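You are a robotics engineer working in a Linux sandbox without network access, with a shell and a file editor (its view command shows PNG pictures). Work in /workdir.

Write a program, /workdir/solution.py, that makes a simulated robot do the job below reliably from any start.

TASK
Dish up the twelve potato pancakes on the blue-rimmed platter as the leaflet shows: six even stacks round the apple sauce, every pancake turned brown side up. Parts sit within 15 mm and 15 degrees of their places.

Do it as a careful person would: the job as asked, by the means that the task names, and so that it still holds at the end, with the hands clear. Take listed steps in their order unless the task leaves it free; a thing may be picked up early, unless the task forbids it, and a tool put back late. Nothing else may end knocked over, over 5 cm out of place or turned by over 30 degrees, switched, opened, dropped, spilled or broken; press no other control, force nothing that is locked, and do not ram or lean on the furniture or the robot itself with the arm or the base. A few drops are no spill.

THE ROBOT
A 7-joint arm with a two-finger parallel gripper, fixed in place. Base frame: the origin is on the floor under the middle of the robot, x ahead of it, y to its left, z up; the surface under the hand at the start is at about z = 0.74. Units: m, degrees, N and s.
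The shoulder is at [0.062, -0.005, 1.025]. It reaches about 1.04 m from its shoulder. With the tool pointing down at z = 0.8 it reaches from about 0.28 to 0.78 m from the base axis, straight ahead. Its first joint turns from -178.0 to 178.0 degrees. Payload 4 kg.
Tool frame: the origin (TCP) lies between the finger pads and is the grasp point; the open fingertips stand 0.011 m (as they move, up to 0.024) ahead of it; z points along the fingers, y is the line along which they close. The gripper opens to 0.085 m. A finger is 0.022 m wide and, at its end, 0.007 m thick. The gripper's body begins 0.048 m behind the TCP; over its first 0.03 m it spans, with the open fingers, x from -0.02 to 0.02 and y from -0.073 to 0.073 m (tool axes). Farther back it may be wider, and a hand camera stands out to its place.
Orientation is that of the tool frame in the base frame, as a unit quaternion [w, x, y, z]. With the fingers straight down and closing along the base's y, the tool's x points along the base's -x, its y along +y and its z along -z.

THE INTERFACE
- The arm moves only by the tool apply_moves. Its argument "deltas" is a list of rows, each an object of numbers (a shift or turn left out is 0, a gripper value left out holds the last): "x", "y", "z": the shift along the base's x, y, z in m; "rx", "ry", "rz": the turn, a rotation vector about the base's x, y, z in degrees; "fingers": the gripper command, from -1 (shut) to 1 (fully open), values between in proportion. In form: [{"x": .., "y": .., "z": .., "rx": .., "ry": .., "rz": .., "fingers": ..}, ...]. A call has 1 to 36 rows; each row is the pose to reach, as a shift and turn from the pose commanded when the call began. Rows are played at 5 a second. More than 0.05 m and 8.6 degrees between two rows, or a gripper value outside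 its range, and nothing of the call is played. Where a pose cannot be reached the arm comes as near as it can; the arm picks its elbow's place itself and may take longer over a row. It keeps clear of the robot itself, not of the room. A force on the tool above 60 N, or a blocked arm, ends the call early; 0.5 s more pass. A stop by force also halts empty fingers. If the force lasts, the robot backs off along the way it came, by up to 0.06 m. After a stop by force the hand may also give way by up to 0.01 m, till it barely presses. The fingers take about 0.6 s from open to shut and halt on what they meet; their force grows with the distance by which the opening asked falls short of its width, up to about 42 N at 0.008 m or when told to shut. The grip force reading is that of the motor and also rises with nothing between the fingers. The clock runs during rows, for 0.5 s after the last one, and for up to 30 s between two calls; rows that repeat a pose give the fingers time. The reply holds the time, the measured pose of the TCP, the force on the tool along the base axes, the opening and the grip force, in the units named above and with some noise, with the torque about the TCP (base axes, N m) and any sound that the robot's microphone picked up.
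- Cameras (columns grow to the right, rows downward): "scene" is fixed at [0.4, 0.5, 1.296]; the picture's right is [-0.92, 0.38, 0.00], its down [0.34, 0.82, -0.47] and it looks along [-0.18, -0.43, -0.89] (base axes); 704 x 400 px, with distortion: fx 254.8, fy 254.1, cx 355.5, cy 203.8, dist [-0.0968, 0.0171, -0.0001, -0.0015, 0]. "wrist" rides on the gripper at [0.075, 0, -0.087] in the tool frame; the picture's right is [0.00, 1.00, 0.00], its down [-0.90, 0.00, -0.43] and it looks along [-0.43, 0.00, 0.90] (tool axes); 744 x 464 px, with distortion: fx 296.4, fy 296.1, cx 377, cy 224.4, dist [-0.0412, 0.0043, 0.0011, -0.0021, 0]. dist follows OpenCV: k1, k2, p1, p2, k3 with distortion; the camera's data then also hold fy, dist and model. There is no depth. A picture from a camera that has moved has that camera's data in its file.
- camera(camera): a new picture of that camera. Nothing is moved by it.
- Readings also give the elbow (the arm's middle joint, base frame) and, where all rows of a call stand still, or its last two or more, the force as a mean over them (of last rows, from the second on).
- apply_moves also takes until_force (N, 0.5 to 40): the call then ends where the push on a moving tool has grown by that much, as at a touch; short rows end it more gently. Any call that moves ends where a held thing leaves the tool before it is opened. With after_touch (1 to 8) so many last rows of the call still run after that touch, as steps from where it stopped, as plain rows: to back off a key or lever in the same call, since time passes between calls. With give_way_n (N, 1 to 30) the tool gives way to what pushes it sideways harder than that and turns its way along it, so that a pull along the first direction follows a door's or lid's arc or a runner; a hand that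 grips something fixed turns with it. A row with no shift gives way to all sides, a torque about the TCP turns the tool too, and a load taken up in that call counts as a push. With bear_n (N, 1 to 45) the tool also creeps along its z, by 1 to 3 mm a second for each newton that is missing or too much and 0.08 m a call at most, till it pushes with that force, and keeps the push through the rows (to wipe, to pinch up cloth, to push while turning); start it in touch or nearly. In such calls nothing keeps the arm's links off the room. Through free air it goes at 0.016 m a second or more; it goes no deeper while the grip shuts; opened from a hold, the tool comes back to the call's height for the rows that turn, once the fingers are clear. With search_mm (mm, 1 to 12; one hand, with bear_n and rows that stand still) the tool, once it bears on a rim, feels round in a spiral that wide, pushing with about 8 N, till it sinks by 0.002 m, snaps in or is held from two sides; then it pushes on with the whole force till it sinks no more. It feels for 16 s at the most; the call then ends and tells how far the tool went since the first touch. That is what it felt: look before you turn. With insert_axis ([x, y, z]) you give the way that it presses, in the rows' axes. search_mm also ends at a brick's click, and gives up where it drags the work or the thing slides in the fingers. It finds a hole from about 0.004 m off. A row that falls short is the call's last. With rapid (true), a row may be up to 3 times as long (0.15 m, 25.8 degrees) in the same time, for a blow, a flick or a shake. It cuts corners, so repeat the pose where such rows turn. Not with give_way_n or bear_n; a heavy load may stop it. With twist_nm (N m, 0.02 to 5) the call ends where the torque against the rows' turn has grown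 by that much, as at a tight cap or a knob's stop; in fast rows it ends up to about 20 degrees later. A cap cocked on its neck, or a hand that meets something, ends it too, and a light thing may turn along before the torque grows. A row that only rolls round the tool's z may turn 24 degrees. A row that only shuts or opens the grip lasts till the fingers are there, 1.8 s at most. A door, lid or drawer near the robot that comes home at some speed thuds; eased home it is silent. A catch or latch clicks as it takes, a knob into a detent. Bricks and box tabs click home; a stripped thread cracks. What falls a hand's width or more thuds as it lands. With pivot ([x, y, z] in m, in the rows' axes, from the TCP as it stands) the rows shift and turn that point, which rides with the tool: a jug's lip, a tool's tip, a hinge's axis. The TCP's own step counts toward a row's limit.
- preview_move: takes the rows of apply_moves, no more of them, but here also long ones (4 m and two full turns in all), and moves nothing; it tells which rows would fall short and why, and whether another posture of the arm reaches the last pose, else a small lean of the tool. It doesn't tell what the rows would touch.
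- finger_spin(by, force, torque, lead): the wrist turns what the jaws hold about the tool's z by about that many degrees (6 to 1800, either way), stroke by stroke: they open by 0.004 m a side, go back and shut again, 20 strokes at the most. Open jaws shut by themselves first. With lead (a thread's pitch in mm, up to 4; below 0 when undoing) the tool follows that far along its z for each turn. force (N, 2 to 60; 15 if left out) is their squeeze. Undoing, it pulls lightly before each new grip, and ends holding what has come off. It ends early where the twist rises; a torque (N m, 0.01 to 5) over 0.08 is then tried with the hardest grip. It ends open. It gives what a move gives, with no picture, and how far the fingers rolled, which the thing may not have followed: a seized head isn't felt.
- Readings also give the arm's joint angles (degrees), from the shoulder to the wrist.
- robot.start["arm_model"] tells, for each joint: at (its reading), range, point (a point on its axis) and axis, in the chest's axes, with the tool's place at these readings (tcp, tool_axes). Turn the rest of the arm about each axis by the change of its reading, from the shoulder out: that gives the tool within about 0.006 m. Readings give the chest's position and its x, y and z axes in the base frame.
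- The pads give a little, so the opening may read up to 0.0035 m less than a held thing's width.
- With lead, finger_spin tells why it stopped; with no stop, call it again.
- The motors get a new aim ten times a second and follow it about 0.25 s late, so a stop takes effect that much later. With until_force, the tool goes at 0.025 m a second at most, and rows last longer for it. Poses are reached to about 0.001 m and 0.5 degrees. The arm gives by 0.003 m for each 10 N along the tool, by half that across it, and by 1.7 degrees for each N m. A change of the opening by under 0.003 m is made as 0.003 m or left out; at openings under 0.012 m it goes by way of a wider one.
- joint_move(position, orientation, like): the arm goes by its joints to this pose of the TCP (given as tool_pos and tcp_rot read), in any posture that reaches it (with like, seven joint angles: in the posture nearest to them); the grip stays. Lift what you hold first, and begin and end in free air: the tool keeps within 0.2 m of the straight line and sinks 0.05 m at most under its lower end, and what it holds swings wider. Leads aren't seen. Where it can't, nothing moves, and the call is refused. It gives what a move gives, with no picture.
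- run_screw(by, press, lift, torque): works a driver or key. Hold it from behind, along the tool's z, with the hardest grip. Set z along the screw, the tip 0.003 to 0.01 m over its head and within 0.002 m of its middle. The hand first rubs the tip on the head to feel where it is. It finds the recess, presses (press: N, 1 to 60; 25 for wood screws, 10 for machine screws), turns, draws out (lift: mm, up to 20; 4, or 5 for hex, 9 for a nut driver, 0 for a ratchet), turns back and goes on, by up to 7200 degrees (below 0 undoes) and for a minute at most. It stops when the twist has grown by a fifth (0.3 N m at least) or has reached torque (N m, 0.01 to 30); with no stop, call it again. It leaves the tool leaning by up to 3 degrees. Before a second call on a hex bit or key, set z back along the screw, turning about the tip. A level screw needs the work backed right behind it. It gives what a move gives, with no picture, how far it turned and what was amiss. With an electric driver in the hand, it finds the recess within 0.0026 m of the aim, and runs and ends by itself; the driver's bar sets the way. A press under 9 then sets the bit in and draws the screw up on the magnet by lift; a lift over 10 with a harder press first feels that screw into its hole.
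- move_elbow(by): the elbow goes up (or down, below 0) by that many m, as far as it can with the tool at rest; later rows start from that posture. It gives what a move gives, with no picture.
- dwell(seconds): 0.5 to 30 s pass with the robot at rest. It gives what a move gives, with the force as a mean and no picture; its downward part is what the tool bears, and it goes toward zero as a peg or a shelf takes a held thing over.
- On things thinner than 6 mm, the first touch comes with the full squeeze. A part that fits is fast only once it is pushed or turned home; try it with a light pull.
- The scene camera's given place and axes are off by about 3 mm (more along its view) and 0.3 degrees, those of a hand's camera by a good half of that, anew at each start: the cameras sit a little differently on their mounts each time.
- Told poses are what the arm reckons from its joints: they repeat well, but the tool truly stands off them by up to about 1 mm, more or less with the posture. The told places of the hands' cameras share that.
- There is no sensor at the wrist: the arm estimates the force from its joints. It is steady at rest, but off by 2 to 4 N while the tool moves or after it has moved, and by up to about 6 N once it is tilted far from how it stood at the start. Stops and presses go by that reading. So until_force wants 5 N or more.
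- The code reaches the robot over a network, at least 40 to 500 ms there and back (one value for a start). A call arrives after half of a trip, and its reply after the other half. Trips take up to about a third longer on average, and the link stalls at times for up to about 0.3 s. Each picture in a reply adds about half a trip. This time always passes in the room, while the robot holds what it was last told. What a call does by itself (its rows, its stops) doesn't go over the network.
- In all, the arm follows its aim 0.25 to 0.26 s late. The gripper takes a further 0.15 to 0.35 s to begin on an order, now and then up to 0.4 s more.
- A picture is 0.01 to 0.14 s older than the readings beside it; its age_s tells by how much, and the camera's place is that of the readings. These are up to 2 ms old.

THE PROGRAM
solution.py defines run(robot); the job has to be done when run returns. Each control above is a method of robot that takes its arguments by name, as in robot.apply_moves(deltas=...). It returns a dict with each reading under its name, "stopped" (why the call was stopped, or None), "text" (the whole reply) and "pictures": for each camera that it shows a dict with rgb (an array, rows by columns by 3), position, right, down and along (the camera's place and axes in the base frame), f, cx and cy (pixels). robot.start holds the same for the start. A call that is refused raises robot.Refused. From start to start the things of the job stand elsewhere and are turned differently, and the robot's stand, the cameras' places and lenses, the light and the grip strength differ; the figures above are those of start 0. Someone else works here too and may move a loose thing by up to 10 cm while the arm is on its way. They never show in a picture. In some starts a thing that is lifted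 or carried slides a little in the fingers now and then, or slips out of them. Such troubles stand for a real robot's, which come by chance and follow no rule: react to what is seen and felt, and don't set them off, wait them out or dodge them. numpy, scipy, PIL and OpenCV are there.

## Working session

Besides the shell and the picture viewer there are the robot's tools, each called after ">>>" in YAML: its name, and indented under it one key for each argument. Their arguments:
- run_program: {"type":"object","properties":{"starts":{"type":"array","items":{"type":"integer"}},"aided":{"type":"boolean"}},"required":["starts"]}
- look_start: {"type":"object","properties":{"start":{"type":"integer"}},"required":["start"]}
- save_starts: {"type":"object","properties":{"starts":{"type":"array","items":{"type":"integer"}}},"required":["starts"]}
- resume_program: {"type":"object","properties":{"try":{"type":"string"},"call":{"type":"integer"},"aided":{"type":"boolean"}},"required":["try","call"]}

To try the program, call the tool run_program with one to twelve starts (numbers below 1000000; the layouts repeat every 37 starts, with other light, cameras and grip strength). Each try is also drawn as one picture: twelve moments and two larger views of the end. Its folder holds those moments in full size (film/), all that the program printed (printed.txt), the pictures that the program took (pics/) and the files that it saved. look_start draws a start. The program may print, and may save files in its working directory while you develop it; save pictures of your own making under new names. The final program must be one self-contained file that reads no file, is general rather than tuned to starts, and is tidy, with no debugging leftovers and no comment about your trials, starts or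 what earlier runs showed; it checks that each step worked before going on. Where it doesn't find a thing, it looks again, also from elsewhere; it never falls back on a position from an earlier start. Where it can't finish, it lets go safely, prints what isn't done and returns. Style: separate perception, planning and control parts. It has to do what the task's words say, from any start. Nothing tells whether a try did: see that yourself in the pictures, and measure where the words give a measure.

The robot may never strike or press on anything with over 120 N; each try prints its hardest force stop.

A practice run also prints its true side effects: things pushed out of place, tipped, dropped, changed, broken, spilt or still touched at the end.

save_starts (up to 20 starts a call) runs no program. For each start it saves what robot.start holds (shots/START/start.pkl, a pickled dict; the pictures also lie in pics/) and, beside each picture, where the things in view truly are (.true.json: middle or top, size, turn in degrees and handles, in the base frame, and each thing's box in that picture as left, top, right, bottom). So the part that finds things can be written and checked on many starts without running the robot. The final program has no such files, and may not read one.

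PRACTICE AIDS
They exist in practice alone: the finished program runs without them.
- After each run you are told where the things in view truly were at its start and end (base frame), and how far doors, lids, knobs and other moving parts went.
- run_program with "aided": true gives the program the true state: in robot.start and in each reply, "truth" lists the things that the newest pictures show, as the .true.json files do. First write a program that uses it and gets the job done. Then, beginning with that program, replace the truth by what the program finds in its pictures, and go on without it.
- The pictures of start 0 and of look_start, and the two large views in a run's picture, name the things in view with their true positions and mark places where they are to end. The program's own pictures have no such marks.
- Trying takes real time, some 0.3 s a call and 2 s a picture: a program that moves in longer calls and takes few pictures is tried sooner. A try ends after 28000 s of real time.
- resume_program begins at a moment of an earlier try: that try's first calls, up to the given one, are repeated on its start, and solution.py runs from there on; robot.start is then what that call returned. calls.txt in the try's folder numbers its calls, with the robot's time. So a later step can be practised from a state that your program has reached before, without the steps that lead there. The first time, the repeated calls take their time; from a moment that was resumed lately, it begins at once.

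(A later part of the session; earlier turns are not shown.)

```bash
cd /workdir; cat my/src/2_planning.py; cat my/plain.py; cat my/tm.py
```

```text
# ============================================================================
# Planning
# ============================================================================

CARRY_HEIGHT = TABLE + 0.078        # of a carried pancake's middle
CUP_CARRY_HEIGHT = TABLE + 0.08
RELEASE_GAP = 0.002
TURN_OVER = 114.0                   # well past upright, so that the pancake tips the right way
TIP_DISTANCE = 0.018                # it lands this much nearer to the wrist than it was let go
PLACE_TOLERANCE = 0.008
TOUCHING = 2 * CAKE_RADIUS + 0.004  # between the middles of two pancakes
CARRY_COST = 8.0                    # for each m that a thing is carried
HEADINGS = np.arange(0.0, 360.0, 10.0)
# The pads bear with their whole end or with a corner; slightly tilted, they would catch too little of the edge.
SERVING_TILTS = (-50.0, -40.0, -30.0, -20.0, 0.0, 20.0, 30.0, 40.0, 50.0)
TURNING_TILTS = (-60.0, -50.0, -45.0, 50.0, 55.0, 60.0)


class Arm:
    """Kinematics.  Planned postures keep the third joint at zero, so that the elbow stays up."""

    def __init__(self, start):
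        model = start["arm_model"]
        points = np.vstack([model["point"], model["tcp"]]) @ start["chest axes"] + start["chest position"]
        self.shoulder = at_height(points[0], points[1][2])
        self.upper, self.fore, self.hand = np.linalg.norm(np.diff(points[[1, 3, 5, 7]], axis=0), axis=1)
        self.limits = np.array(model["range"], float)

    def pose(self, posture):
        upper = Rotation.from_euler("ZY", posture[..., :2], degrees=True)
        fore = upper * Rotation.from_euler("ZY", posture[..., 2:4] * [-1, 1], degrees=True)
        hand = fore * Rotation.from_euler("ZYZ", posture[..., 4:] * [-1, 1, -1] + [0, 0, 180], degrees=True)
        place = self.shoulder + self.upper * upper.apply(UP) + self.fore * fore.apply(UP) + self.hand * hand.apply(UP)
        return Pose(place, hand.as_matrix())

    def postures(self, poses):
        """For n poses, the 2 n postures: first with the wrist bent one way, then the other way."""
        wrist = poses.place - self.hand * poses.axes[..., 2] - self.shoulder
        stretch = (np.sum(wrist ** 2, axis=-1) - self.upper ** 2 - self.fore ** 2) / (2 * self.upper * self.fore)
        elbow = np.arccos(np.clip(stretch, -1, 1))
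        lean = angle_between(unit(wrist), UP) - np.degrees(
            np.arctan2(self.fore * np.sin(elbow), self.upper + self.fore * np.cos(elbow)))
        base, elbow = heading_of(wrist), np.degrees(elbow)
        fore = Rotation.from_euler("ZY", np.c_[base, lean + elbow], degrees=True)
        rest = fore.inv().as_matrix() @ poses.axes
        one_way = np.c_[base, lean, 0 * base, elbow, -heading_of(rest[..., 2]),
                        angle_between(rest[..., 2], UP), heading_of(rest[:, 2])]
        other_way = one_way * [1, 1, 1, 1, 1, -1, 1] + [0, 0, 0, 0, 180, 0, 180]
        return (np.vstack([one_way, other_way]) + 180) % 360 - 180

    def strain(self, postures):
        """A cost that grows near joint limits and a straight wrist; infinite where too near a limit."""
        margin = np.minimum(postures - self.limits[:, 0], self.limits[:, 1] - postures)
        cost = (2 * np.exp(-margin / 10).sum(axis=-1) + np.exp(-(postures[..., 3] - 20) / 12)
                + 1.5 * np.exp(-np.abs(postures[..., 5]) / 12))
        return np.where((margin.min(axis=-1) > 5) & (postures[..., 3] > 20), cost, np.inf)

    def brought_to(self, posture, place):
        """The posture with the same wrist angles whose tool comes nearest to `place`."""
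        free = [0, 1, 3]
        low, high = self.limits[free, 0] + 6, self.limits[free, 1] - 6

        def changed(angles):
            result = posture.copy()
            result[free] = angles
            return result

        fit = least_squares(lambda angles: 1000 * (self.pose(changed(angles)).place - place),
                            np.clip(posture[free], low, high), bounds=(low, high), xtol=1e-4)
        return changed(fit.x)


def effort(one_posture, other_posture, loaded=False):
    """A cost for moving between postures; bending the wrist the other way swings the hand wide."""
    swings = one_posture[..., 5] * other_posture[..., 5] < 0
    return np.linalg.norm(one_posture - other_posture, axis=-1) / 200 + swings * (5.0 if loaded else 0.5)


def surface_points(parts, spacing):
    """The corners of convex parts, and points between them about `spacing` apart."""
    share = np.linspace(0, 1, 9)[:, None, None, None]
    between = np.vstack([(share * part[:, None] + (1 - share) * part).reshape(-1, 3) for part in parts])
    _, kept = np.unique(np.rint(between / spacing), axis=0, return_index=True)
    return np.vstack([*parts, between[kept]])


@cache
def hand_points():
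    """Points on the fingers, and on the rest of the hand, both open and closed on a pancake."""
    openings = (OPEN, CLOSED_ON_CAKE)
    fingers = surface_points([part for opening in openings for part in finger_parts(opening)], 0.008)
    knuckles = surface_points([part for opening in openings for part in knuckle_parts(opening)], 0.02)
    return fingers, np.vstack([knuckles, surface_points(wrist_parts(), 0.035)])


def outside(*excesses):
    """Signed distance from a solid, given by how far a point exceeds it in each direction."""
    excesses = np.array(excesses)
    return np.linalg.norm(np.maximum(excesses, 0), axis=0) + np.minimum(excesses.max(axis=0), 0)


def gaps_to_things(scene, poses, points):
    """For each thing in the scene (rows) and each pose (columns), the least distance of the tool's points."""
    points = poses.to_base(points)
    z = points[..., 2]
    robot_stand = outside(points[..., 0] - 0.02, np.abs(points[..., 1]) - 0.3)
    gaps = [z - TABLE, robot_stand]
    if scene.platter is not None:
        radial = level_distance(points, scene.platter)
        gaps.append(np.minimum(outside(radial - PLATTER_RADIUS, z - PLATTER_FLOOR),
                               outside(np.abs(radial - 0.126) - 0.01, z - PLATTER_RIM)))
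    for rack in scene.racks:
        gaps.append(outside(*np.moveaxis(np.abs(rack.local(points)) - RACK_HALF, -1, 0), z - RACK_TOP))
    if scene.cup is not None:
        gaps.append(outside(level_distance(points, scene.cup) - CUP_RADIUS, z - scene.cup[2] - CUP_HEIGHT / 2))
    if scene.leaflet is not None:
        behind, aside = np.moveaxis(scene.leaflet.local(points), -1, 0)
        lean = np.radians(LEAFLET_LEAN)
        gaps.append(outside((z - TABLE) * np.sin(lean) - behind * np.cos(lean), behind - LEAFLET_DEPTH,
                            np.abs(aside) - LEAFLET_HALF_WIDTH, z - TABLE - LEAFLET_HEIGHT) - 0.015)
    for cake in scene.pancakes:
        if level_distance(poses.place, cake.centre).min() < 0.25:
            offset = points - cake.centre
            axial = offset @ cake.normal
            radial = np.sqrt(np.maximum(np.sum(offset ** 2, axis=-1) - axial ** 2, 0))
            height = cake.layers * CAKE_THICKNESS
            gaps.append(outside(radial - CAKE_RADIUS, np.abs(axial + (height - CAKE_THICKNESS) / 2) - height / 2))
    return np.array([gap.min(axis=-1) for gap in gaps])


def crowding(scene, poses):
    """A cost that grows as the hand comes near to things; infinite where it would touch."""
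    fingers, body = (gaps_to_things(scene, poses, points) for points in hand_points())
    cost = 3 * (np.exp(-np.maximum(fingers, 0) / 0.004) + np.exp(-np.maximum(body, 0) / 0.007)).sum(axis=0)
    return np.where((fingers.min(axis=0) > 0.0007) & (body.min(axis=0) > 0.005), cost, np.inf)


@dataclass
class Stop:
    """A pose at which the fingers close or open, the posture above it, and the cost of using it."""
    pose: Pose
    hover: np.ndarray
    cost: np.ndarray

    def __getitem__(self, index):
        return Stop(self.pose[index], self.hover[index], self.cost[index])


@dataclass
class Goal:
    """Places where a held thing may come to rest; with `wires`, it is to be turned over on a rack."""
    places: np.ndarray
    on_platter: bool
    wires: np.ndarray = None


def rated_stops(arm, scene, hold, centres, axes, extra_cost=0.0):
    """The usable stops among those that put the held thing's middle at `centres` with these tool axes."""
    poses = Pose(centres - axes @ hold.centre, axes)
    rise = np.maximum((CUP_CARRY_HEIGHT if hold.is_cup else CARRY_HEIGHT) - centres[..., 2:], 0.045)
    low, hover = arm.postures(poses), arm.postures(poses.shifted(rise * UP))
    cost = (arm.strain(low) + arm.strain(hover) + 2 * effort(low, hover)).reshape(2, -1) + extra_cost
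    in_reach = np.isfinite(cost).any(axis=0)
    if in_reach.any():
        cost[:, in_reach] += crowding(scene, poses[in_reach])
    usable = np.flatnonzero(np.isfinite(cost))
    return Stop(poses[usable % len(axes)], hover[usable], cost.ravel()[usable])


def cake_hold(tilt, depth):
    """The hold whose pads reach `depth` past the pancake's mid-plane and press across its middle."""
    sin, cos = np.sin(np.radians(abs(tilt))), np.cos(np.radians(tilt))
    half_chord = min(depth / max(sin, 1e-6), 2 * PAD_HALF_WIDTH) / 2
    return Hold(np.array([np.sign(tilt) * (half_chord - PAD_HALF_WIDTH), 0.0,
                          fingertip(CLOSED_ON_CAKE) - (depth - half_chord * sin) / cos]), tilt)


def grasp_stops(arm, scene, hold, centre, normal):
    first, second = plane_axes(normal)
    axes = np.c_[first, second, normal] @ hand_axes(HEADINGS, hold.tilt)
    return rated_stops(arm, scene, hold, centre, axes)


def release_stops(arm, scene, hold, goal, gap=RELEASE_GAP):
    headings = np.tile(HEADINGS, len(goal.places))
    centres = np.repeat(goal.places, len(HEADINGS), axis=0) + gap * UP
    tilt, extra_cost = hold.tilt, 0.0
    if goal.wires is not None:
        tilt = hold.tilt - np.sign(hold.tilt) * TURN_OVER
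        centres += np.sign(tilt) * TIP_DISTANCE * bearing(headings) + 0.022 * UP
        along_wires = np.abs(np.sin(np.radians(headings - np.repeat(goal.wires, len(HEADINGS)))))
        extra_cost = 2.0 * (along_wires > 0.9)
    return rated_stops(arm, scene, hold, centres, hand_axes(headings, tilt), extra_cost)


def plan_pick(arm, scene, posture, centre, normal, holds, goal, luck):
    """The cheapest (grasp, hold) that also allows a release at the goal, or None.

    `holds` are (hold, cost) pairs; `luck` gives costs to add, so that a retry differs.
    """
    best_cost, best = np.inf, None
    for hold, hold_cost in holds:
        grasps = grasp_stops(arm, scene, hold, centre, normal)
        releases = release_stops(arm, scene, hold, goal) if len(grasps.cost) else grasps
        if len(releases.cost):
            onward = np.min(releases.cost + CARRY_COST * level_distance(releases.pose.place, centre)
                            + effort(grasps.hover[:, None], releases.hover, loaded=True), axis=1)
            costs = hold_cost + grasps.cost + effort(posture, grasps.hover) / 2 + onward + luck(len(onward))
            if costs.min() < best_cost:
                best_cost, best = costs.min(), (grasps[np.argmin(costs)], hold)
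    return best


def plan_cup(arm, scene, posture, luck):
    """(grasp, hold, goal) that take the cup to the platter's middle, or None."""
    goal = Goal(np.array([scene.platter + CUP_HEIGHT / 2 * UP]), on_platter=True)
    holds = []
    for tilt in np.arange(0.0, 51.0, 10.0):
        hold = Hold(np.zeros(3), tilt, is_cup=True)
        holds.append((replace(hold, centre=np.array([0.0, 0.0, 0.008]) - 0.008 * hold.normal), tilt / 40))
    pick = plan_pick(arm, scene.without(scene.cup), posture, scene.cup, UP, holds, goal, luck)
    return pick and (*pick, goal)


def plan_pancake(arm, scene, posture, cake, luck):
    """(grasp, hold, goal): serve the pancake if possible, else turn it over, else move it; or None."""
    rest = scene.without(cake)
    depths = [(0.0045, 0.0), (0.002, 3.0)] + [(0.0065, -2.0)] * bool(cake.tilt > 8 or scene.on_platter(cake.centre))
    level = [(cake_hold(tilt, depth), (tilt / 30) ** 2 + cost) for tilt in SERVING_TILTS for depth, cost in depths]
    steep = [(cake_hold(tilt, 0.0047), 0.0) for tilt in TURNING_TILTS]
    brown = cake.normal if cake.brown_up else -cake.normal
    slots, spots = open_slots(rest, cake.centre), free_rack_spots(rest, cake.centre)
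    elsewhere = Goal(free_rack_spots(scene, cake.centre).places, on_platter=False)
    ways = [(brown, level, slots), (brown, level, elsewhere), (-brown, steep, spots), (-brown, level, elsewhere)]
    for normal, holds, goal in ways:
        if normal[2] > -0.3 and len(goal.places):
            pick = plan_pick(arm, rest, posture, cake.centre, normal, holds, goal, luck)
            if pick:
                return (*pick, goal)
    return None


def plan_release(arm, scene, posture, hold, goal):
    """The cheapest stop at which to let go, from a little higher if the hand needs that."""
    for gap in (RELEASE_GAP, 0.004, 0.007, 0.011) if len(goal.places) else ():
        stops = release_stops(arm, scene, hold, goal, gap)
        if len(stops.cost):
            way = level_distance(stops.pose.place, arm.pose(posture).place)
            return stops[np.argmin(stops.cost + CARRY_COST * way + effort(posture, stops.hover, loaded=True))]
    raise Setback("no way to put the load down")


def slot_places(scene):
    """Where the six stacks belong; as in the leaflet, two lie left and right of the cup."""
    return scene.platter + RING_RADIUS * bearing(scene.outward + 90 + 360 / STACKS * np.arange(STACKS))


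def is_served(scene, cake):
    return (cake.brown_up and cake.tilt < 8 and cake.layers <= LAYERS
            and np.linalg.norm(cake.skew) < PLACE_TOLERANCE
            and level_distance(slot_places(scene), cake.centre).min() < PLACE_TOLERANCE)


def served_count(scene):
    return sum(cake.layers for cake in scene.pancakes if is_served(scene, cake))


def cup_is_served(scene):
    return scene.cup is not None and level_distance(scene.cup, scene.platter) < PLACE_TOLERANCE


def open_slots(scene, near):
    """The two nearest open places of the lowest layer that is not complete."""
    places = []
    for slot in slot_places(scene):
        there = [cake for cake in scene.pancakes if level_distance(cake.centres, slot).min() < TOUCHING]
        if not there:
            places.append((0, slot))
        elif len(there) == 1 and is_served(scene, there[0]):
            places.append((there[0].layers, at_height((slot + there[0].centre) / 2, slot[2])))
        else:
            places.append((0, None))
    layer = min(layers for layers, _ in places)
    places = [place + (layer + 0.5) * CAKE_THICKNESS * UP for layers, place in places
              if layers == layer < LAYERS and place is not None and cup_is_served(scene)]
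    return Goal(np.array(sorted(places, key=lambda place: level_distance(place, near))[:2]), on_platter=True)


def free_rack_spots(scene, near):
    """Up to two roomy places on each rack, well inside its frame."""
    places, wires = [], []
    local = np.mgrid[-0.09:0.091:0.01, -0.04:0.041:0.01].reshape(2, -1).T
    for rack in scene.racks:
        spots = (rack.centre + local @ bearing(rack.heading + np.array([0.0, 90.0]))
                 + (RACK_TOP - TABLE + CAKE_THICKNESS / 2) * UP)
        room = np.min([level_distance(spots, cake.centre) for cake in scene.pancakes]
                      + [np.full(len(spots), 0.11)], axis=0)
        merit = np.where(room > 0.075, room - 0.1 * level_distance(spots, near) - 0.2 * np.abs(local[:, 1]), -np.inf)
        for _ in range(2):
            if np.isfinite(merit.max()):
                places.append(spots[np.argmax(merit)])
                wires.append(rack.heading + 90)
                merit[level_distance(spots, places[-1]) < 0.06] = -np.inf
    return Goal(np.array(places), on_platter=False, wires=np.array(wires))


def next_pancake(scene, failures):
    """Strays on or against the platter come first, then brown sides, then pale ones; None if all are served.

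    Served pancakes have to make room for a stray that could not be taken from between them.
    """
    def rank(cake):
        distance = level_distance(cake.centre, scene.platter)
        in_the_way = distance < PLATTER_RADIUS + CAKE_RADIUS
        return (not in_the_way, failures(cake.centre), -cake.centre[2] * in_the_way,
                cake.misfit > DOUBTFUL_MISFIT, not cake.brown_up, distance)

    strays = [cake for cake in scene.pancakes if not is_served(scene, cake)]
    neighbours = [cake for stray in strays if failures(stray.centre) > 2
                  for cake in scene.pancakes if level_distance(cake.centre, stray.centre) < TOUCHING]
    return min(strays + neighbours, key=rank, default=None)


def plan_look(arm, scene, posture, target, distance, sight=-UP, baseline=0.0):
    """A posture for a picture of `target` along about `sight`, with room to go `baseline` to the right."""
    turns, tilts = np.mgrid[-60:61:15, -15:66:5].reshape(2, -1)
    axes = hand_axes(heading_of(target - arm.shoulder) + turns, tilts)
    sights = axes @ unit(np.array([-0.27, 0.0, 1.0]))
    middle = Pose(target - distance * sights - axes @ CAMERA_IN_TOOL, axes)
    ends = [middle.shifted(side * baseline / 2 * axes[..., 1]) for side in (-1, 1)]
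    first, last = (arm.postures(end) for end in ends)
    body = np.vstack(hand_points())
    clear = np.minimum(*(gaps_to_things(scene, end, body).min(axis=0) for end in ends)) > 0.04
    cost = (arm.strain(first) + arm.strain(last) + effort(first, last) + effort(posture, first)
            + np.tile(np.where(clear, (angle_between(sights, sight) / 15) ** 2 + (turns / 50) ** 2, np.inf), 2))
    if not np.isfinite(cost.min()):
        raise Setback("no pose to look from")
    return first[np.argmin(cost)]


def plan_route(arm, scene, start, end, hold, depth=0):
    """Postures to pass so that moves by the joints keep clear of things, and keep a load low and off the sauce."""
    share = np.linspace(0, 1, 25)[:, None]
    postures = start + share * (end - start)
    path = arm.pose(postures)
    first, last = path.place[[0, -1]] - arm.shoulder
    radii = np.interp(share, [0, 1], np.linalg.norm([first[:2], last[:2]], axis=1))
    arc = arm.shoulder + radii * bearing(np.interp(share[:, 0], [0, 1], [heading_of(first), heading_of(last)]))
    arc[:, 2] += np.interp(share[:, 0], [0, 1], [first[2], last[2]])
    points = np.vstack([*hand_points(), *([hold.rim()] if hold else [])])
    gaps = gaps_to_things(scene, path, points).min(axis=0)
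    faults = [min(0.022, gaps[0] - 0.004, gaps[-1] - 0.004) - gaps]
    if depth < 3:
        faults += [np.linalg.norm(path.place - arc, axis=1) - (0.05 if hold else 0.12),
                   min(path.place[[0, -1], 2]) - path.place[:, 2] - 0.035]
    spares_sauce = hold and scene.cup is not None and depth < 3
    if spares_sauce:
        to_cup = level_distance(path.place, scene.cup)
        faults.append(min(0.062, to_cup[0] - 0.005, to_cup[-1] - 0.005) - to_cup)
    fault = np.max(faults, axis=0)
    if fault.max() <= 0:
        return [end]
    if depth == 5:
        raise Setback("no clear way for the arm")
    worst = np.clip(np.argmax(fault), 6, 18)
    place = arc[worst]
    if spares_sauce and level_distance(place, scene.cup) < 0.09:
        place = at_height(scene.cup[:2] + 0.09 * unit(place[:2] - scene.cup[:2]), place[2])
    via = clear_posture(arm, scene, postures[worst], place, points)
    return (plan_route(arm, scene, start, via, hold, depth + 1)
            + plan_route(arm, scene, via, end, hold, depth + 1))


def clear_posture(arm, scene, like, place, points):
    """A posture with the wrist angles of `like` that keeps the tool's points clear, at or near `place`."""
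    outward = unit(at_height(place - arm.shoulder, 0.0))
    shifts = [rise * UP + out * outward for rise in (0.0, 0.01, 0.02, 0.04, 0.07, 0.11, 0.16)
              for out in (0.0, -0.05, 0.05, -0.1, -0.16)]
    tried = []
    for shift in sorted(shifts, key=np.linalg.norm):
        posture = arm.brought_to(like, place + shift)
        tried.append((gaps_to_things(scene, arm.pose(posture[None]), points).min(), posture))
        if tried[-1][0] > 0.03:
            break
    return max(tried, key=lambda result: result[0])[1]
"""helpers for runs of the plain build: views from pics/*.json"""
import json
exec(open('/workdir/my/rec.py').read().split("if __name__")[0])
_C=np.array([[0,1,0],unit(np.array([-0.9,0,-0.43])),unit(np.array([-0.43,0,0.9]))])
def pview(run,n,opening=OPEN):
    f=f'/workdir/runs/{run}/pics/{n:03d}_wrist'; c=json.load(open(f+'.json')); c['rgb']=cv2.imread(f+'.png')[:,:,::-1]
    ax=np.array([c[k] for k in('right','down','along')]).T@_C
    return View(c,Pose(np.array(c['position'])-ax@CAMERA_IN_TOOL,ax),opening)
def numbers(run): return sorted(int(f.split('/')[-1].split('_')[0]) for f in glob.glob(f'/workdir/runs/{run}/pics/*_wrist.png'))
def platter_pairs(run):
    N=numbers(run); P=[np.array(json.load(open(f'/workdir/runs/{run}/pics/{n:03d}_wrist.json'))['position']) for n in N]
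    return [(N[i],N[i+1]) for i in range(len(N)-1) if abs(np.linalg.norm(P[i]-P[i+1])-0.12)<0.004 and abs(P[i][2]-P[i+1][2])<0.003 and 1.04<P[i][2]<1.08]
"""margin between true and false layer count"""
import sys,glob,os
src=open('/workdir/my/tq.py').read()
exec(src.split("def one(a)")[0])
def one(a):
    run,kind,ns=a; R=RS[run]; e=R[ns[-1]]
    if kind!='platter': return []
    P=true(e,'round platter')
    if not P: return []
    V=[view(R[n]) for n in ns]; pl=at_height(P[0],PLATTER_FLOOR); out=[]
    T=[t for t in e['truth'] if 'fried' in t['name'] and level_distance(t['centre'],pl)<0.17]
    if any(4<t['tilt']<176 or any(0.006<level_distance(t['centre'],u['centre'])<0.06 for u in T) for t in T): return []
    for t in T:
        c=np.array(t['centre'])
        if any(level_distance(c,u['centre'])<0.02 and u['centre'][2]>c[2]+0.006 for u in T) or level_distance(c,pl)>0.09: continue
        L=1+int(round((c[2]-0.752)/0.012)); o=Outline(V,c)
        m=[o.fit(lambda v:cake_shape(Pancake(at_height(v,0.74+0.012*k),UP,layers=k).centres,UP),c[:2],0.001)[1] for k in (1,2,3)]
        out.append((run,ns[-1],L,*m,len(o.origins)))
    return out
RS={};J=[]
for p in sys.argv[1:]:
    for d in sorted(glob.glob('/workdir/runs/'+p)):
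        run=d.split('/')[-1]; RS[run]=load(run); J+=[(run,k,ns) for k,ns in groups(RS[run])]
with Pool(os.cpu_count()) as p: res=[x for r in p.map(one,J) for x in r]
np.set_printoptions(precision=3,suppress=True,linewidth=200)
for L in (1,2):
    A=np.array([r[3:6] for r in res if r[2]==L]); 
    for k in range(3):
        if k!=L-1: print('true',L,'vs',k+1,len(A),np.percentile(A[:,k]-A[:,L-1],[0,0.5,1,5,25,50]))
bad=sorted(res,key=lambda r:min(r[3+k]-r[2+r[2]] for k in range(3) if k!=r[2]-1))[:12]
for r in bad: print(r[:3],np.array(r[3:]))
```

```bash
cd /workdir; cat my/src/3_control.py; cat my/src/4_job.py
```

```text
# ============================================================================
# Control
# ============================================================================

CAKE_GRIP_OPENING = 0.0515      # squeezes with about 3 N, too little to crush a pancake
CUP_GRIP_OPENING = 0.052
HOLDING_FORCE = 0.55
TOUCH_FORCE, BUMP_FORCE = 5.0, 12.0


class Hand:
    """Moves the arm and the fingers, and checks from the readings that they did as told."""

    def __init__(self, robot):
        self.robot = robot
        self.reading = robot.start
        self.hold = None

    @property
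    def pose(self):
        axes = Rotation.from_quat(np.roll(self.reading["tcp_rot"], -1)).as_matrix()
        return Pose(np.array(self.reading["tool_pos"], float), axes)

    @property
    def posture(self):
        return np.array(self.reading["joint angles"], float)

    def picture(self):
        picture = self.robot.camera(camera="wrist")["pictures"]["wrist"]
        return View(picture, self.pose, self.reading["opening"])

    def _call(self, control, **arguments):
        self.reading = control(**arguments)
        if self.hold and not self._feels_load():
            self.hold = None
            raise Setback("the load slipped out of the fingers")

    def _feels_load(self):
        """Whether something is between the pads; a faint grip force is read again, since it is noisy."""
        forces = [self.reading["grasp_force"]]
        while len(forces) < 3 and np.mean(forces) < 2 * HOLDING_FORCE:
            self.reading = self.robot.dwell(seconds=0.5)
            forces.append(self.reading["grasp_force"])
        return np.mean(forces) > HOLDING_FORCE

    def _miss(self, goal):
        """How far the tool is from `goal`; a degree counts as a millimetre."""
        turn = Rotation.from_matrix(goal.axes @ self.pose.axes.T).magnitude()
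        return max(np.linalg.norm(goal.place - self.pose.place), np.degrees(turn) / 1000)

    def _play(self, goal, shares, **options):
        """Go the given shares of the straight way to `goal`, one per row."""
        turn = Rotation.from_matrix(goal.axes @ self.pose.axes.T).as_rotvec(degrees=True)
        way = np.r_[goal.place - self.pose.place, turn]
        rows = [dict(zip(("x", "y", "z", "rx", "ry", "rz"), map(float, share * way))) for share in shares]
        self._call(self.robot.apply_moves, deltas=rows, **options)

    def slide(self, goal, stride=0.02, tolerance=0.006):
        """Go straight to `goal`, starting and stopping gently."""
        for _ in range(4):
            turn = np.degrees(Rotation.from_matrix(goal.axes @ self.pose.axes.T).magnitude())
            rows = 2 + int(max(np.linalg.norm(goal.place - self.pose.place) / stride, turn / 4.0))
            shares = (1 - np.cos(np.pi * np.arange(1, rows + 1) / rows)) / 2
            self._play(goal, [*shares[:35], shares[:35][-1]])
            if self._miss(goal) < tolerance:
                return
        raise Setback("the arm fell short of a pose")

    def swing(self, posture, goal):
        """Go by the joints to `posture`, whose pose is `goal`; go straight there if that is refused."""
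        orientation = np.roll(Rotation.from_matrix(goal.axes).as_quat(), 1)
        for _ in range(4):
            try:
                self._call(self.robot.joint_move, position=goal.place.tolist(),
                           orientation=orientation.tolist(), like=posture.tolist())
            except self.robot.Refused:
                self.slide(goal)
            if self._miss(goal) < 0.008:
                return
        raise Setback("the arm fell short of a posture")

    def _descend(self, goal, step, until_force):
        """Go down to `goal` in rows of `step` m or till a touch; give the distance left.

        The force estimate jumps as the arm sets off, so a stop counts as a touch only
        if the push stays or if the next attempt gets no farther.
        """
        left, push = np.linalg.norm(goal.place - self.pose.place), self.reading["force"][2]
        for attempt in range(6):
            remaining = np.r_[np.arange(left - step, 0, -step), 0, 0]
            self._play(goal, (1 - remaining / max(left, 1e-6))[:36], until_force=until_force)
            before, left = left, np.linalg.norm(goal.place - self.pose.place)
            pushed = "force" in (self.reading["stopped"] or "") and self.reading["force"][2] - push > 0.7 * until_force
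            if left < 0.0015 or pushed or (attempt and before - left < 0.001):
                break
        return left

    def approach(self, goal):
        """Go down to `goal` through what should be free air."""
        if self._descend(goal, 0.005, BUMP_FORCE) > 0.003:
            raise Setback("the hand met something on its way down")

    def creep(self, goal):
        """Go down slowly to `goal` or till a light touch; give the distance left."""
        return self._descend(goal, 0.0012, TOUCH_FORCE)

    def rise(self, z):
        if self.pose.place[2] < z - 0.003:
            self.slide(Pose(at_height(self.pose.place, z), self.pose.axes), stride=0.012)

    def set_opening(self, opening):
        self._call(self.robot.apply_moves, deltas=[{"fingers": 2 * opening / FULL_OPENING - 1}] * 4)

    def open(self):
        self.hold = None
        for _ in range(3):
            if abs(self.reading["opening"] - OPEN) > 0.0025:
                self.set_opening(OPEN)

    def _settle(self):
        """Wait till the fingers, which may bounce on soft food, have come to rest."""
        readings = [self.reading]
        for _ in range(12):
            self.reading = self.robot.dwell(seconds=0.5)
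            readings = readings[-2:] + [self.reading]
            openings, forces = ([reading[name] for reading in readings] for name in ("opening", "grasp_force"))
            if len(readings) == 3 and np.ptp(openings) < 0.0007 and np.ptp(forces) < 1.5:
                return

    def grip(self, hold):
        """Close on the cup firmly, or on a pancake lightly; it is never squeezed any tighter."""
        height = self.pose.place[2]
        self.set_opening(CUP_GRIP_OPENING if hold.is_cup else CAKE_GRIP_OPENING)
        self._settle()
        if not self._feels_load() or self.pose.place[2] > height + 0.0027:
            raise Setback("the fingers got no proper grip")
        self.hold = hold

# ============================================================================
# The job
# ============================================================================

MOST_STEPS = 70
MOST_FAILURES_AT_A_PLACE = 8
MOST_SEARCHES = 4
SAME_PLACE = 0.03
LONGEST_LEG = 130.0     # of any joint in one move


class Job:
    """Looks, decides on one step from what it sees, does it, and looks again."""

    def __init__(self, robot):
        self.hand = Hand(robot)
        self.arm = Arm(robot.start)
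        self.scene = Scene()
        self.start_views = [View(picture, self.hand.pose) if name == "wrist" else View(picture)
                            for name, picture in robot.start["pictures"].items()]
        self.failed_at = []
        self.working_at = None
        self.searches = 0
        self.chance = np.random.default_rng(0)

    # ---- moving ----

    def travel(self, posture):
        start = self.hand.posture
        for via in plan_route(self.arm, self.scene, start, posture, self.hand.hold):
            legs = 1 + int(np.abs(via - start).max() / LONGEST_LEG)
            for leg in np.linspace(start, via, legs + 1)[1:]:
                self.hand.swing(leg, self.arm.pose(leg))
            start = via

    def hover_over(self, stop):
        if self.hand.hold and self.hand.hold.is_cup:
            self.hand.slide(self.arm.pose(stop.hover), stride=0.015)
        else:
            self.travel(stop.hover)

    def rise_from(self, stop):
        self.hand.rise(self.arm.pose(stop.hover).place[2])

    # ---- looking ----

    def view_of(self, target, distance):
        self.travel(plan_look(self.arm, self.scene, self.hand.posture, target, distance))
        return self.hand.picture()

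    def view_pair(self, target, distance):
        """Two pictures from places side by side; after failures here, from a slant."""
        slant = 0.4 * bearing(self.chance.uniform(0, 360)) * (self.failures(target) > 1)
        self.travel(plan_look(self.arm, self.scene, self.hand.posture, target, distance, unit(slant - UP), 0.12))
        first = self.hand.picture()
        self.hand.slide(self.hand.pose.shifted(0.12 * self.hand.pose.axes[:, 1]), tolerance=0.03)
        return [first, self.hand.picture()]

    def locate_platter(self):
        """From the first pictures if they show it; else look round till it is seen."""
        views, self.start_views = self.start_views, []
        for heading in (None, 15.0, 55.0, -25.0, -60.0):
            if heading is not None:
                views = [self.view_of(at_height(0.58 * bearing(heading), TABLE), 0.48)]
            for view in views:
                platter = find_platter([view], [0.5, 0.0], 0.55)
                if platter is not None:
                    return platter
        raise Setback("the platter is not to be seen")

    def survey(self):
        """Look over the whole table and believe only what is seen; each search looks from elsewhere."""
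        scene = self.scene
        if scene.platter is None:
            scene.platter = self.locate_platter()
        outward = scene.outward if scene.leaflet else heading_of(scene.platter - self.arm.shoulder)
        aims = np.array([(0.02, -0.33), (0.0, -0.12), (0.18, 0.0), (0.0, 0.12), (0.02, 0.33)])
        if self.searches:
            aims = np.vstack([aims, (-0.15, 0.25), (-0.15, -0.25)]) + self.chance.uniform(-0.08, 0.08, (7, 2))
        views = [self.view_of(scene.platter + aim @ bearing(outward + np.array([0.0, 90.0])), 0.44) for aim in aims]
        scene.platter = find_platter(views, scene.platter, 0.2)
        if scene.platter is None:
            raise Setback("the platter is not where it was")
        scene.leaflet = scene.leaflet or find_leaflet(views, scene.platter)
        scene.table_edge = scene.table_edge or find_table_edge(views, scene.platter)
        scene.racks = []
        for _ in range(2):
            rack = find_rack(views, scene.platter, 0.45, [scene.platter] + [rack.centre for rack in scene.racks])
            scene.racks += [rack] if rack else []
        scene.pancakes, scene.cup = find_food(views, scene.platter, 0.6 if self.searches else 0.52, scene)
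        if scene.cup is None or scene.on_platter(scene.cup):
            self.inspect_platter()

    def update(self, views, near, reach):
        """Replace what is believed round `near` by what the views show; the platter only from above it."""
        scene = self.scene

        def counts(place):
            return level_distance(near, scene.platter) < PLATTER_RADIUS or not scene.on_platter(place)

        def in_plain_view(place):
            return (counts(place) and level_distance(place, near) < reach
                    and min(view.shows(place) for view in views) > 0.85)

        def apart(cake, others):
            return all(level_distance(cake.centre, other.centre) > 0.04 for other in others)

        found, cup = find_food(views, near, reach + 0.02, scene)
        sure, unsure = ([cake for cake in found if counts(cake.centre) and (cake.seen_by > 1) == twice]
                        for twice in (True, False))
        kept = [old for old in scene.pancakes if apart(old, sure) and not in_plain_view(old.centre)]
        scene.pancakes = sure + kept + [cake for cake in unsure if apart(cake, kept)]
        if (cup is not None and counts(cup)) or (scene.cup is not None and in_plain_view(scene.cup)):
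            scene.cup = cup

    def inspect_platter(self):
        views = self.view_pair(self.scene.platter - 0.005 * unit(self.scene.platter * [1, 1, 0]), 0.32)
        platter = find_platter(views, self.scene.platter, 0.12)
        if platter is None:
            raise Setback("the platter is not where it was")
        self.scene.platter = platter
        self.update(views, platter, PLATTER_RADIUS)

    # ---- handling ----

    def failures(self, place):
        return sum(level_distance(place, other) < SAME_PLACE for other in self.failed_at)

    def luck(self, count):
        return self.chance.uniform(0, 1.5 * self.failures(self.working_at), count)

    def pick(self, thing, grasp, hold):
        """Take the pancake or the cup, after a last look from just above it."""
        self.hover_over(grasp)
        self.hand.approach(grasp.pose.shifted((0.03 if hold.is_cup else 0.017) * UP))
        if not lies_as_believed(self.hand.picture(), thing):
            raise Setback("the thing to take is not where it was seen")
        if self.hand.creep(grasp.pose) > 0.0025:
            raise Setback("the fingers met something on their way down")
        self.hand.grip(hold)
        self.scene = self.scene.without(thing)
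        self.rise_from(grasp)

    def bring_over(self, goal):
        """Carry the load to above the goal, allowing for its sliding between the pads; give the stop."""
        hand = self.hand
        for attempt in range(3):
            stop = plan_release(self.arm, self.scene, hand.posture, hand.hold, goal)
            self.hover_over(stop)
            view = hand.picture()
            if goal.on_platter and platter_has_moved(view, self.scene.platter):
                raise Setback("the platter is not where it was")
            seen = None if hand.hold.is_cup or attempt == 2 else fit_in_hand(view, hand.pose, hand.hold)
            if seen is None or (np.linalg.norm(seen.centre - hand.hold.centre) < 0.005
                                and abs(seen.tilt - hand.hold.tilt) < 10):
                return stop
            hand.hold = seen

    def put_down(self, goal):
        hand, is_cup = self.hand, self.hand.hold.is_cup
        stop = self.bring_over(goal)
        hand.approach(stop.pose.shifted(0.014 * UP))
        if hand.creep(stop.pose.shifted(-RELEASE_GAP * is_cup * UP)) > 0.008:
            raise Setback("the load met something on its way down")
        place = min(goal.places, key=lambda place: level_distance(place, stop.pose.place))
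        hand.open()
        self.rise_from(stop)
        self.scene = replace(self.scene, cup=place) if is_cup else self.scene.with_pancake_at(place)

    def move_cup(self):
        self.working_at = self.scene.cup
        self.update(self.view_pair(self.scene.cup, 0.26), self.scene.cup, 0.13)
        if self.scene.cup is None:
            raise Setback("the cup is not where it was seen")
        if not cup_is_served(self.scene):
            self.carry_out(self.scene.cup, plan_cup(self.arm, self.scene, self.hand.posture, self.luck))

    def move_pancake(self, believed):
        self.working_at = believed.centre
        self.update(self.view_pair(believed.centre, 0.25), believed.centre, 0.13)
        cake = min(self.scene.pancakes, key=lambda cake: level_distance(cake.centre, believed.centre), default=None)
        if cake is None or level_distance(cake.centre, believed.centre) > 0.04:
            raise Setback("a pancake is not where it was seen")
        if is_served(self.scene, believed) or not is_served(self.scene, cake):
            self.carry_out(cake, plan_pancake(self.arm, self.scene, self.hand.posture, cake, self.luck))

    def carry_out(self, thing, plan):
        if plan is None:
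            raise Setback("no way to take hold")
        grasp, hold, goal = plan
        self.pick(thing, grasp, hold)
        self.put_down(goal)
        self.failed_at = [place for place in self.failed_at if level_distance(place, self.working_at) > SAME_PLACE]
        if goal.on_platter or self.scene.on_platter(grasp.pose.place):
            self.inspect_platter()

    def free_hand(self):
        """Put down safely whatever is held, and lift the open hand clear."""
        hand = self.hand
        try:
            if hand.hold:
                hand.rise(CARRY_HEIGHT + 0.01)
                spots = free_rack_spots(self.scene, hand.pose.place)
                lift = (CUP_HEIGHT - CAKE_THICKNESS) / 2 * hand.hold.is_cup
                self.put_down(Goal(spots.places.reshape(-1, 3) + lift * UP, on_platter=False))
        except Setback:
            if hand.hold:
                lowest = hand.pose.to_base(hand.hold.rim())[:, 2].min()
                hand.creep(hand.pose.shifted((TABLE - lowest) * UP))
        hand.open()
        hand.rise(CARRY_HEIGHT + 0.04)

    # ---- deciding ----

    def undone(self):
        """What is not yet as the leaflet shows, in words."""
        scene = self.scene
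        if scene.platter is None:
            return ["the platter was not found"]
        served = served_count(scene)
        missing = [] if cup_is_served(scene) else ["the apple sauce is not in the middle of the platter"]
        if served != STACKS * LAYERS:
            missing.append(f"{served} of {STACKS * LAYERS} pancakes are in their places, brown side up")
        elif next_pancake(scene, self.failures):
            missing.append("the stacks look complete, but a pancake seems to be left over")
        return missing

    def step(self):
        """Do the next thing that needs doing; False if nothing more can be tried."""
        scene = self.scene
        cake = next_pancake(scene, self.failures)
        if cake and (self.failures(cake.centre) >= MOST_FAILURES_AT_A_PLACE or served_count(scene) == STACKS * LAYERS):
            cake = None
        cup_waits = scene.cup is not None and not cup_is_served(scene)
        setting_unknown = self.searches < 2 and not (scene.leaflet and scene.table_edge and len(scene.racks) == 2)
        if setting_unknown or scene.cup is None or not (cake or cup_waits):
            if self.searches == MOST_SEARCHES:
                return False
            self.searches += 1
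            self.survey()
        elif cup_waits and not (cake and level_distance(cake.centre, scene.platter) < CUP_RADIUS + CAKE_RADIUS + 0.01):
            if self.failures(scene.cup) >= MOST_FAILURES_AT_A_PLACE:
                return False
            self.move_cup()
        else:
            self.move_pancake(cake)
        return True

    def run(self):
        in_doubt = True
        for _ in range(MOST_STEPS):
            self.working_at = None
            try:
                if in_doubt:
                    self.free_hand()
                    self.survey()
                    in_doubt = False
                if not self.undone() or not self.step():
                    break
            except (Setback, self.hand.robot.Refused) as setback:
                print(f"Looking again, because {setback}.")
                self.failed_at += [] if self.working_at is None else [self.working_at]
                in_doubt = True
        with suppress(Setback, self.hand.robot.Refused):
            self.free_hand()
        undone = self.undone()
        print("Not done: " + "; ".join(undone) + "." if undone else "Done: six stacks round the apple sauce.")


def run(robot):
    Job(robot).run()
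```

```bash
cd /workdir; sed -n 120,196p my/src/1_perception.py; ls runs | tail -20; cat my/tq.py; cat my/rec.py; cat my/dev.py
```

```text
        return self.cell * (np.moveaxis(np.indices((2 * cells + 1,) * 2), 0, -1) - cells)

    def peak(self, score):
        index = np.unravel_index(np.argmax(score), score.shape)
        return self.xy[index], float(score[index])


def find_platter(views, near, reach):
    """The middle of the platter's floor, from its blue band; None if too little of that shows."""
    grid = Grid(near, reach + PLATTER_RADIUS, 0.002)
    blue, _ = grid.paint(views, "blue", BLUE_BAND_Z)
    off_band = np.abs(np.linalg.norm(grid.offsets(0.15), axis=-1) - BLUE_BAND_RADIUS)
    centre, score = grid.peak(grid.match(blue, (1, off_band < 0.005), (-1, (off_band > 0.012) & (off_band < 0.02))))
    if score < 0.2:
        return None
    band = grid.xy[(blue > 0.4) & (np.abs(level_distance(grid.xy, centre) - BLUE_BAND_RADIUS) < 0.01)]
    if np.linalg.norm(unit(band - centre).mean(axis=0)) > 0.85:
        return None
    fit = least_squares(lambda c: 1000 * (level_distance(band, c) - BLUE_BAND_RADIUS), centre, x_scale=0.001)
    return at_height(fit.x, PLATTER_FLOOR)


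def best_placement(grid, image, zones_of, reach, headings, allowed):
    """Where and how turned a pattern of zones fits `image` best, and how well."""
    offsets = grid.offsets(reach)

    def best_at(heading):
        local = Placed(np.zeros(2), heading).local(offsets)
        centre, score = grid.peak(np.where(allowed, grid.match(image, *zones_of(local)), -np.inf))
        return score, Placed(at_height(centre, TABLE), heading)

    _, coarse = max(map(best_at, headings), key=lambda result: result[0])
    return max(map(best_at, coarse.heading + np.arange(-2.0, 2.1, 1.0)), key=lambda result: result[0])


def find_rack(views, near, reach, avoid=()):
    """A rack within `reach` of `near`: a wire frame with wires inside it and none outside."""
    grid = Grid(near, reach + 0.19, 0.003)
    wire, known = grid.paint(views, "wire", RACK_TOP - 0.002)

    def zones(local):
        outside = np.max(np.abs(local) - RACK_HALF, axis=-1)
        return ((0.5, np.abs(outside + 0.002) < 0.003), (0.5, outside < -0.005),
                (-1, (outside > 0.004) & (outside < 0.016)))

    allowed = known & (level_distance(grid.xy, near) < reach)
    for other in avoid:
        allowed &= level_distance(grid.xy, other) > 0.18
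    if not allowed.any():
        return None
    score, rack = best_placement(grid, wire, zones, 0.19, np.arange(0, 180, 4.0), allowed)
    return rack if score > 0.12 else None


def find_border(views, platter, zones, side, reach):
    """A straight border of the table's green, beyond the platter (`side` 1) or before it (-1); or None."""
    grid = Grid(platter, 0.75, 0.005)
    green, known = grid.paint(views, "green", TABLE)
    outward = heading_of(platter)
    beyond = (grid.xy - platter[:2]) @ bearing(outward)[:2]
    allowed = (side * beyond > 0.12) & (level_distance(grid.xy, platter) < reach)
    score, border = best_placement(grid, known * (2 * green - 1), zones, 0.26,
                                   outward + np.arange(-60, 61, 4.0), allowed)
    return border if score > 0.55 else None


def find_leaflet(views, platter):
    """The leaflet's front edge, with table before and beside it."""
    def zones(local):
        behind, aside = local[..., 0], np.abs(local[..., 1]) - LEAFLET_HALF_WIDTH
        return ((0.4, (aside < 0) & (behind < -0.003) & (behind > -0.025)),
                (-0.4, (aside < 0) & (behind > 0.003) & (behind < 0.025)),
                (0.2, (aside > 0.012) & (aside < 0.04) & (np.abs(behind - 0.01) < 0.015)))

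    return find_border(views, platter, zones, 1, 0.5)


016_start9
017_start27
017_start29
017_start30
017_start33
017_start34
018_start12
018_start19
018_start24
018_start35
018_start36
018_start5
019_start5
020_start5
021_start37
021_start42
021_start51
021_start52
021_start58
021_start60
"""offline: perception on recorded view pairs against truth; prints only the disagreements"""
import sys,glob,os
os.environ['OMP_NUM_THREADS']=os.environ['OPENBLAS_NUM_THREADS']='1'
from multiprocessing import Pool
exec(open('/workdir/my/rec.py').read().split("if __name__")[0])
cv2.setNumThreads(1)
def groups(R):
    G=[]; last=None
    for n,e in R.items():
        if 'view_pair' not in e['caller']: last=None; continue
        kind='platter' if 'inspect_platter' in e['caller'] else 'cake'
        if last==kind and len(G[-1][1])%2: G[-1][1].append(n)
        else: G.append((kind,[n]))
        last=kind
    G=[g for g in G if len(g[1])==2]
    if os.environ.get('MULTI'):
        N=list(R); H=[]
        for k,ns in G:
            i=N.index(ns[-1]); more=N[i+1:i+4]
            if len(more)==3 and all(R[n]['caller'][-1]=='picture' and R[n]['caller'][-2]=='run' for n in more): H.append(('multi',[more[int(j)] for j in os.environ['MULTI']]+ns))
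        return H
    return G
def one(a):
    run,kind,ns=a; R=RS[run]; V=[view(R[n]) for n in ns]; e=R[ns[-1]]
    P=true(e,'round platter') or true(R[ns[0]],'round platter')
    if not P: return None
    T=[t for t in e['truth'] if 'fried' in t['name']]
    cup=true(e,'sauce cup'); pl=at_height(P[0],PLATTER_FLOOR)
    T=[t for t in T if level_distance(t['centre'],pl)<0.17]
    if not T: return None
    lf=LF[run]; sc=Scene(platter=pl,cup=cup[0] if cup else None,leaflet=lf)
    if os.environ.get('PRIOR'):
        sc.pancakes=[Pancake(np.array(t['centre']),UP,layers=2) for t in T if abs(t['centre'][2]-0.764)<0.002 and any(u is not t and level_distance(t['centre'],u['centre'])<0.007 for u in T)]
        sc.pancakes+=[Pancake(np.array(t['centre']),UP) for t in T if abs(t['centre'][2]-0.752)<0.002 and abs(level_distance(t['centre'],pl)-0.081)<0.006 and not any(level_distance(t['centre'],u.centre)<0.01 for u in sc.pancakes)]
    found,c=find_food(V,pl,0.155,sc); out=[]; used=set()
    tops=[t for t in T if level_distance(t['centre'],pl)<0.14 and min(v.shows(np.array(t['centre'])) for v in V)>0.9 and not any(level_distance(t['centre'],u['centre'])<0.036 and u['centre'][2]>t['centre'][2]+0.006 for u in T)]
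    odd=any(8<t['tilt']<172 or any(0.006<level_distance(t['centre'],u['centre'])<0.06 for u in T) for t in T)
    for t in tops:
        tc=np.array(t['centre']); m=min(found,key=lambda k:level_distance(k.centre,tc),default=None)
        under=[1000*level_distance(tc,u['centre']) for u in T if u is not t and level_distance(tc,u['centre'])<0.06]
        desc='true z%.0f tilt %d nb %s'%(1000*tc[2],t['tilt'],np.rint(under))
        if m is None or level_distance(m.centre,tc)>0.02: out.append('MISS '+desc); continue
        used.add(id(m)); tt=min(t['tilt'],180-t['tilt'])
        if level_distance(m.centre,tc)>0.006 or abs(m.centre[2]-tc[2])>0.0035 or abs(m.tilt-tt)>10 or m.brown_up!=(t['tilt']<90):
            out.append('BAD %s err %s L%d tilt %.0f mis %.2f %s v%d sk%.0f'%(desc,1000*(m.centre-tc),m.layers,m.tilt,m.misfit,'B' if m.brown_up else 'P',m.seen_by,1000*np.linalg.norm(m.skew)))
    for m in found:
        if id(m) not in used and m.seen_by>1 and min(v.shows(m.centre) for v in V)>0.85 and level_distance(m.centre,pl)<0.145:
            d=min(np.linalg.norm(m.centre-t['centre']) for t in T)
            if d>0.007: out.append('EXTRA %.0f mm off, L%d tilt %.0f mis %.2f'%(1000*d,m.layers,m.tilt,m.misfit))
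    return run,kind,ns,len(tops),odd,out
RS={};LF={};J=[]
import re
for p in sys.argv[1:]:
    for d in sorted(glob.glob('/workdir/runs/'+p)):
        run=d.split('/')[-1]; RS[run]=load(run); m=re.search(r'find_leaflet \[(.*?)\] (\S+)',open(d+'/log.txt').read())
        LF[run]=Placed(np.array(m[1].split(),float)/1000,float(m[2])) if m else None
        J+=[(run,k,ns) for k,ns in groups(RS[run])]
with Pool(os.cpu_count()) as p: res=[r for r in p.map(one,J) if r]
seen={}
for run,kind,ns,n,odd,out in res:
    for o in out: seen.setdefault((run,re.sub(r'\s+',' ',o.split(' err')[0])[:5 if 'EXTRA' in o else 99]),[]).append((ns[-1],kind[0],re.sub(r'\s+',' ',o)))
if not os.environ.get('Q'):
    for (run,_),v in seen.items(): print(run[1:],len(v),'x',*v[-1])
print(len(res),'pairs',sum(r[4] for r in res),'odd',sum(r[3] for r in res),'cakes',sum(len(r[5]) for r in res),'faults')
import sys,pickle,glob,cv2
exec(open('/workdir/my/final.py').read())
np.set_printoptions(precision=1,suppress=True,linewidth=200)
def load(run):
    R={}
    F=sorted(glob.glob(f'/workdir/runs/{run}/pics/*_wrist.png'),key=lambda f:int(f.split('/')[-1].split('_')[0]))[1:]; E=pickle.load(open(f'/workdir/runs/{run}/rec.pkl','rb'))
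    assert len(F)==len(E),(len(F),len(E))
    for e,f in zip(E,F): e['file']=f; R[e['n']]=e
    return R
def pose(e): return Pose(np.array(e['reading']['tool_pos']),Rotation.from_quat(np.roll(e['reading']['tcp_rot'],-1)).as_matrix())
def view(e):
    c=dict(e['cam']); c['rgb']=cv2.imread(e['file'])[:,:,::-1]; return View(c,pose(e),e['reading']['opening'])
def true(e,name): return [np.array(t['centre']) for t in e['truth'] if name in t['name']]
def show(run,ns,cols=3,sc=0.6,out='/workdir/my/m.png'):
    R=load(run); ims=[]
    for n in ns:
        im=cv2.resize(cv2.imread(R[n]['file']),None,fx=sc,fy=sc,interpolation=cv2.INTER_AREA); cv2.putText(im,str(n),(5,18),0,0.6,(0,255,255),2); ims.append(im)
    while len(ims)%cols: ims.append(ims[0]*0)
    cv2.imwrite(out,np.vstack([np.hstack(ims[i:i+cols]) for i in range(0,len(ims),cols)]))
if __name__=='__main__': show(sys.argv[1],list(map(int,sys.argv[2:])))


# ---- development wrapper ----
import pickle, time, traceback, sys
np.set_printoptions(precision=1, suppress=True, linewidth=250)
_log = open('log.txt', 'w', buffering=1); _rec = []; _T = {'t': [], 'time': 0, 'n': 0}
def L(*a): print('%d %.0fs' % (_T['n'], _T['time']), *a, file=_log)
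def _near(name, c):
    T = [t for t in _T['t'] if name in t['name'] and level_distance(t['centre'], c) < 0.15]
    return min(T, key=lambda t: np.linalg.norm(np.subtract(t['centre'], c))) if T else None
class _Spy:
    def __init__(s, r): s.r = r; s.start = r.start; s.Refused = r.Refused; s.last = r.start
    def __getattr__(s, name):
        def f(**k):
            try: o = getattr(s.r, name)(**k)
            except s.r.Refused as e:
                L('REFUSED', name, e, k); raise
            _T['n'] += 1
            if name == 'camera':
                _T['t'] = o.get('truth', []); c = dict(o['pictures']['wrist']); c.pop('rgb')
                _rec.append(dict(n=_T['n'], cam=c, truth=_T['t'], reading={a: b for a, b in s.last.items() if a not in ('pictures', 'truth')}, caller=[x.name for x in traceback.extract_stack()[-6:-1]]))
            else:
                s.last = o; _T['time'] = o['time_s']
                extra = ''
                if name == 'joint_move': extra = 'dq %.0f err %s' % (np.abs(np.subtract(o['joint angles'], k['like'])).max(), 1000 * np.subtract(o['tool_pos'], k['position']))
                L('  .', [x.name for x in traceback.extract_stack()[:-1] if x.name[0] != '_'][-1], o['tool_pos'], np.rint(o['joint angles']).astype(int), 'F', o['force'], 'op', o['opening'], o['grasp_force'], extra, (o['stopped'] or '')[:60])
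            return o
        return f
def _wrap(name, show):
    g = globals(); f = g[name]
    def w(*a, **k):
        t = time.time(); r = f(*a, **k); L(name, show(r, *a), '(%.1fs)' % (time.time() - t)); return r
    g[name] = w
def _cake(c):
    t = _near('fried', c.centre)
    return '\n      %s L%d %s tilt %.0f mis %.2f v%d sk%.0f' % (1000 * c.centre, c.layers, 'B' if c.brown_up else 'P', c.tilt, c.misfit, c.seen_by, 1000 * np.linalg.norm(c.skew)) + (' err %s tilt %s' % (1000 * (c.centre - t['centre']), t['tilt']) if t else '')
def _err(name, c):
    if c is None: return None
    t = _near(name, c); return '%s err %s' % (1000 * c, 1000 * (c - t['centre'])[:2] if t else '')
def _plan(r, *a): return None if r is None else 'hd %.0f tilt %.0f holdtilt %.0f cost %.1f %s %s' % (heading_of(r[0].pose.axes[:, 1]) + 90, np.degrees(np.arccos(-r[0].pose.axes[2, 2])), r[1].tilt, r[0].cost, 'platter' if r[2].on_platter else 'TURN' if r[2].wires is not None else 'PARK', 1000 * r[0].pose.place)
def _inhand(r, view, tool, hold):
    c = tool.place + tool.axes @ hold.centre; t = _near('fried', c)
    return '%s' % (None if r is None else np.r_[1000 * (r.centre - hold.centre), r.tilt - hold.tilt]) + (' true %s tilt %s' % (1000 * (t['centre'] - c) @ tool.axes, t['tilt']) if t else '')
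_wrap('find_food', lambda r, *a: 'cup %s' % _err('sauce cup', r[1]) + ''.join(map(_cake, r[0])))
_wrap('find_platter', lambda r, *a: _err('round platter', r)); _wrap('find_rack', lambda r, *a: r and _err('rack', r.centre)); _wrap('find_leaflet', lambda r, *a: r and '%s %.0f' % (1000 * r.centre, r.heading))
_wrap('plan_cup', _plan); _wrap('plan_pancake', _plan); _wrap('lies_as_believed', lambda r, *a: r); _wrap('fit_in_hand', _inhand); _wrap('platter_has_moved', lambda r, *a: r)
_wrap('plan_release', lambda r, *a: 'hd %.0f cost %.1f %s' % (heading_of(r.pose.axes[:, 1]) + 90, r.cost, 1000 * r.pose.place))
_print = print
def print(*a, **k):
    if 'file' not in k: L('SAY', *a)
    _print(*a, **k)
def run(robot):
    job = Job(_Spy(robot))
    try: job.run()
    except Exception: L(traceback.format_exc()); print(traceback.format_exc()[-600:])
    finally: pickle.dump(_rec, open('rec.pkl', 'wb'))
    T = _T['t']; P = [t for t in T if t['name'] == 'round platter']
    if P:
        p = np.array(P[0]['centre']); lf = job.scene.leaflet.heading if job.scene.leaflet else 0
        slots = p + 0.0805 * bearing(round(lf / 45) * 45 + 90 + 60 * np.arange(6.0))
        C = [t for t in T if 'fried' in t['name']]
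        print('EVAL n', len(C), 'worst mm %.0f' % max([0] + [1000 * level_distance(slots, np.array(t['centre'])).min() for t in C]), 'tilts', max([0] + [t['tilt'] for t in C]), 'z', sorted({round(t['centre'][2], 3) for t in C}), 'cup', [round(1000 * level_distance(p, np.array(t['centre']))) for t in T if 'sauce cup' in t['name']], 'time', _T['time'])
```

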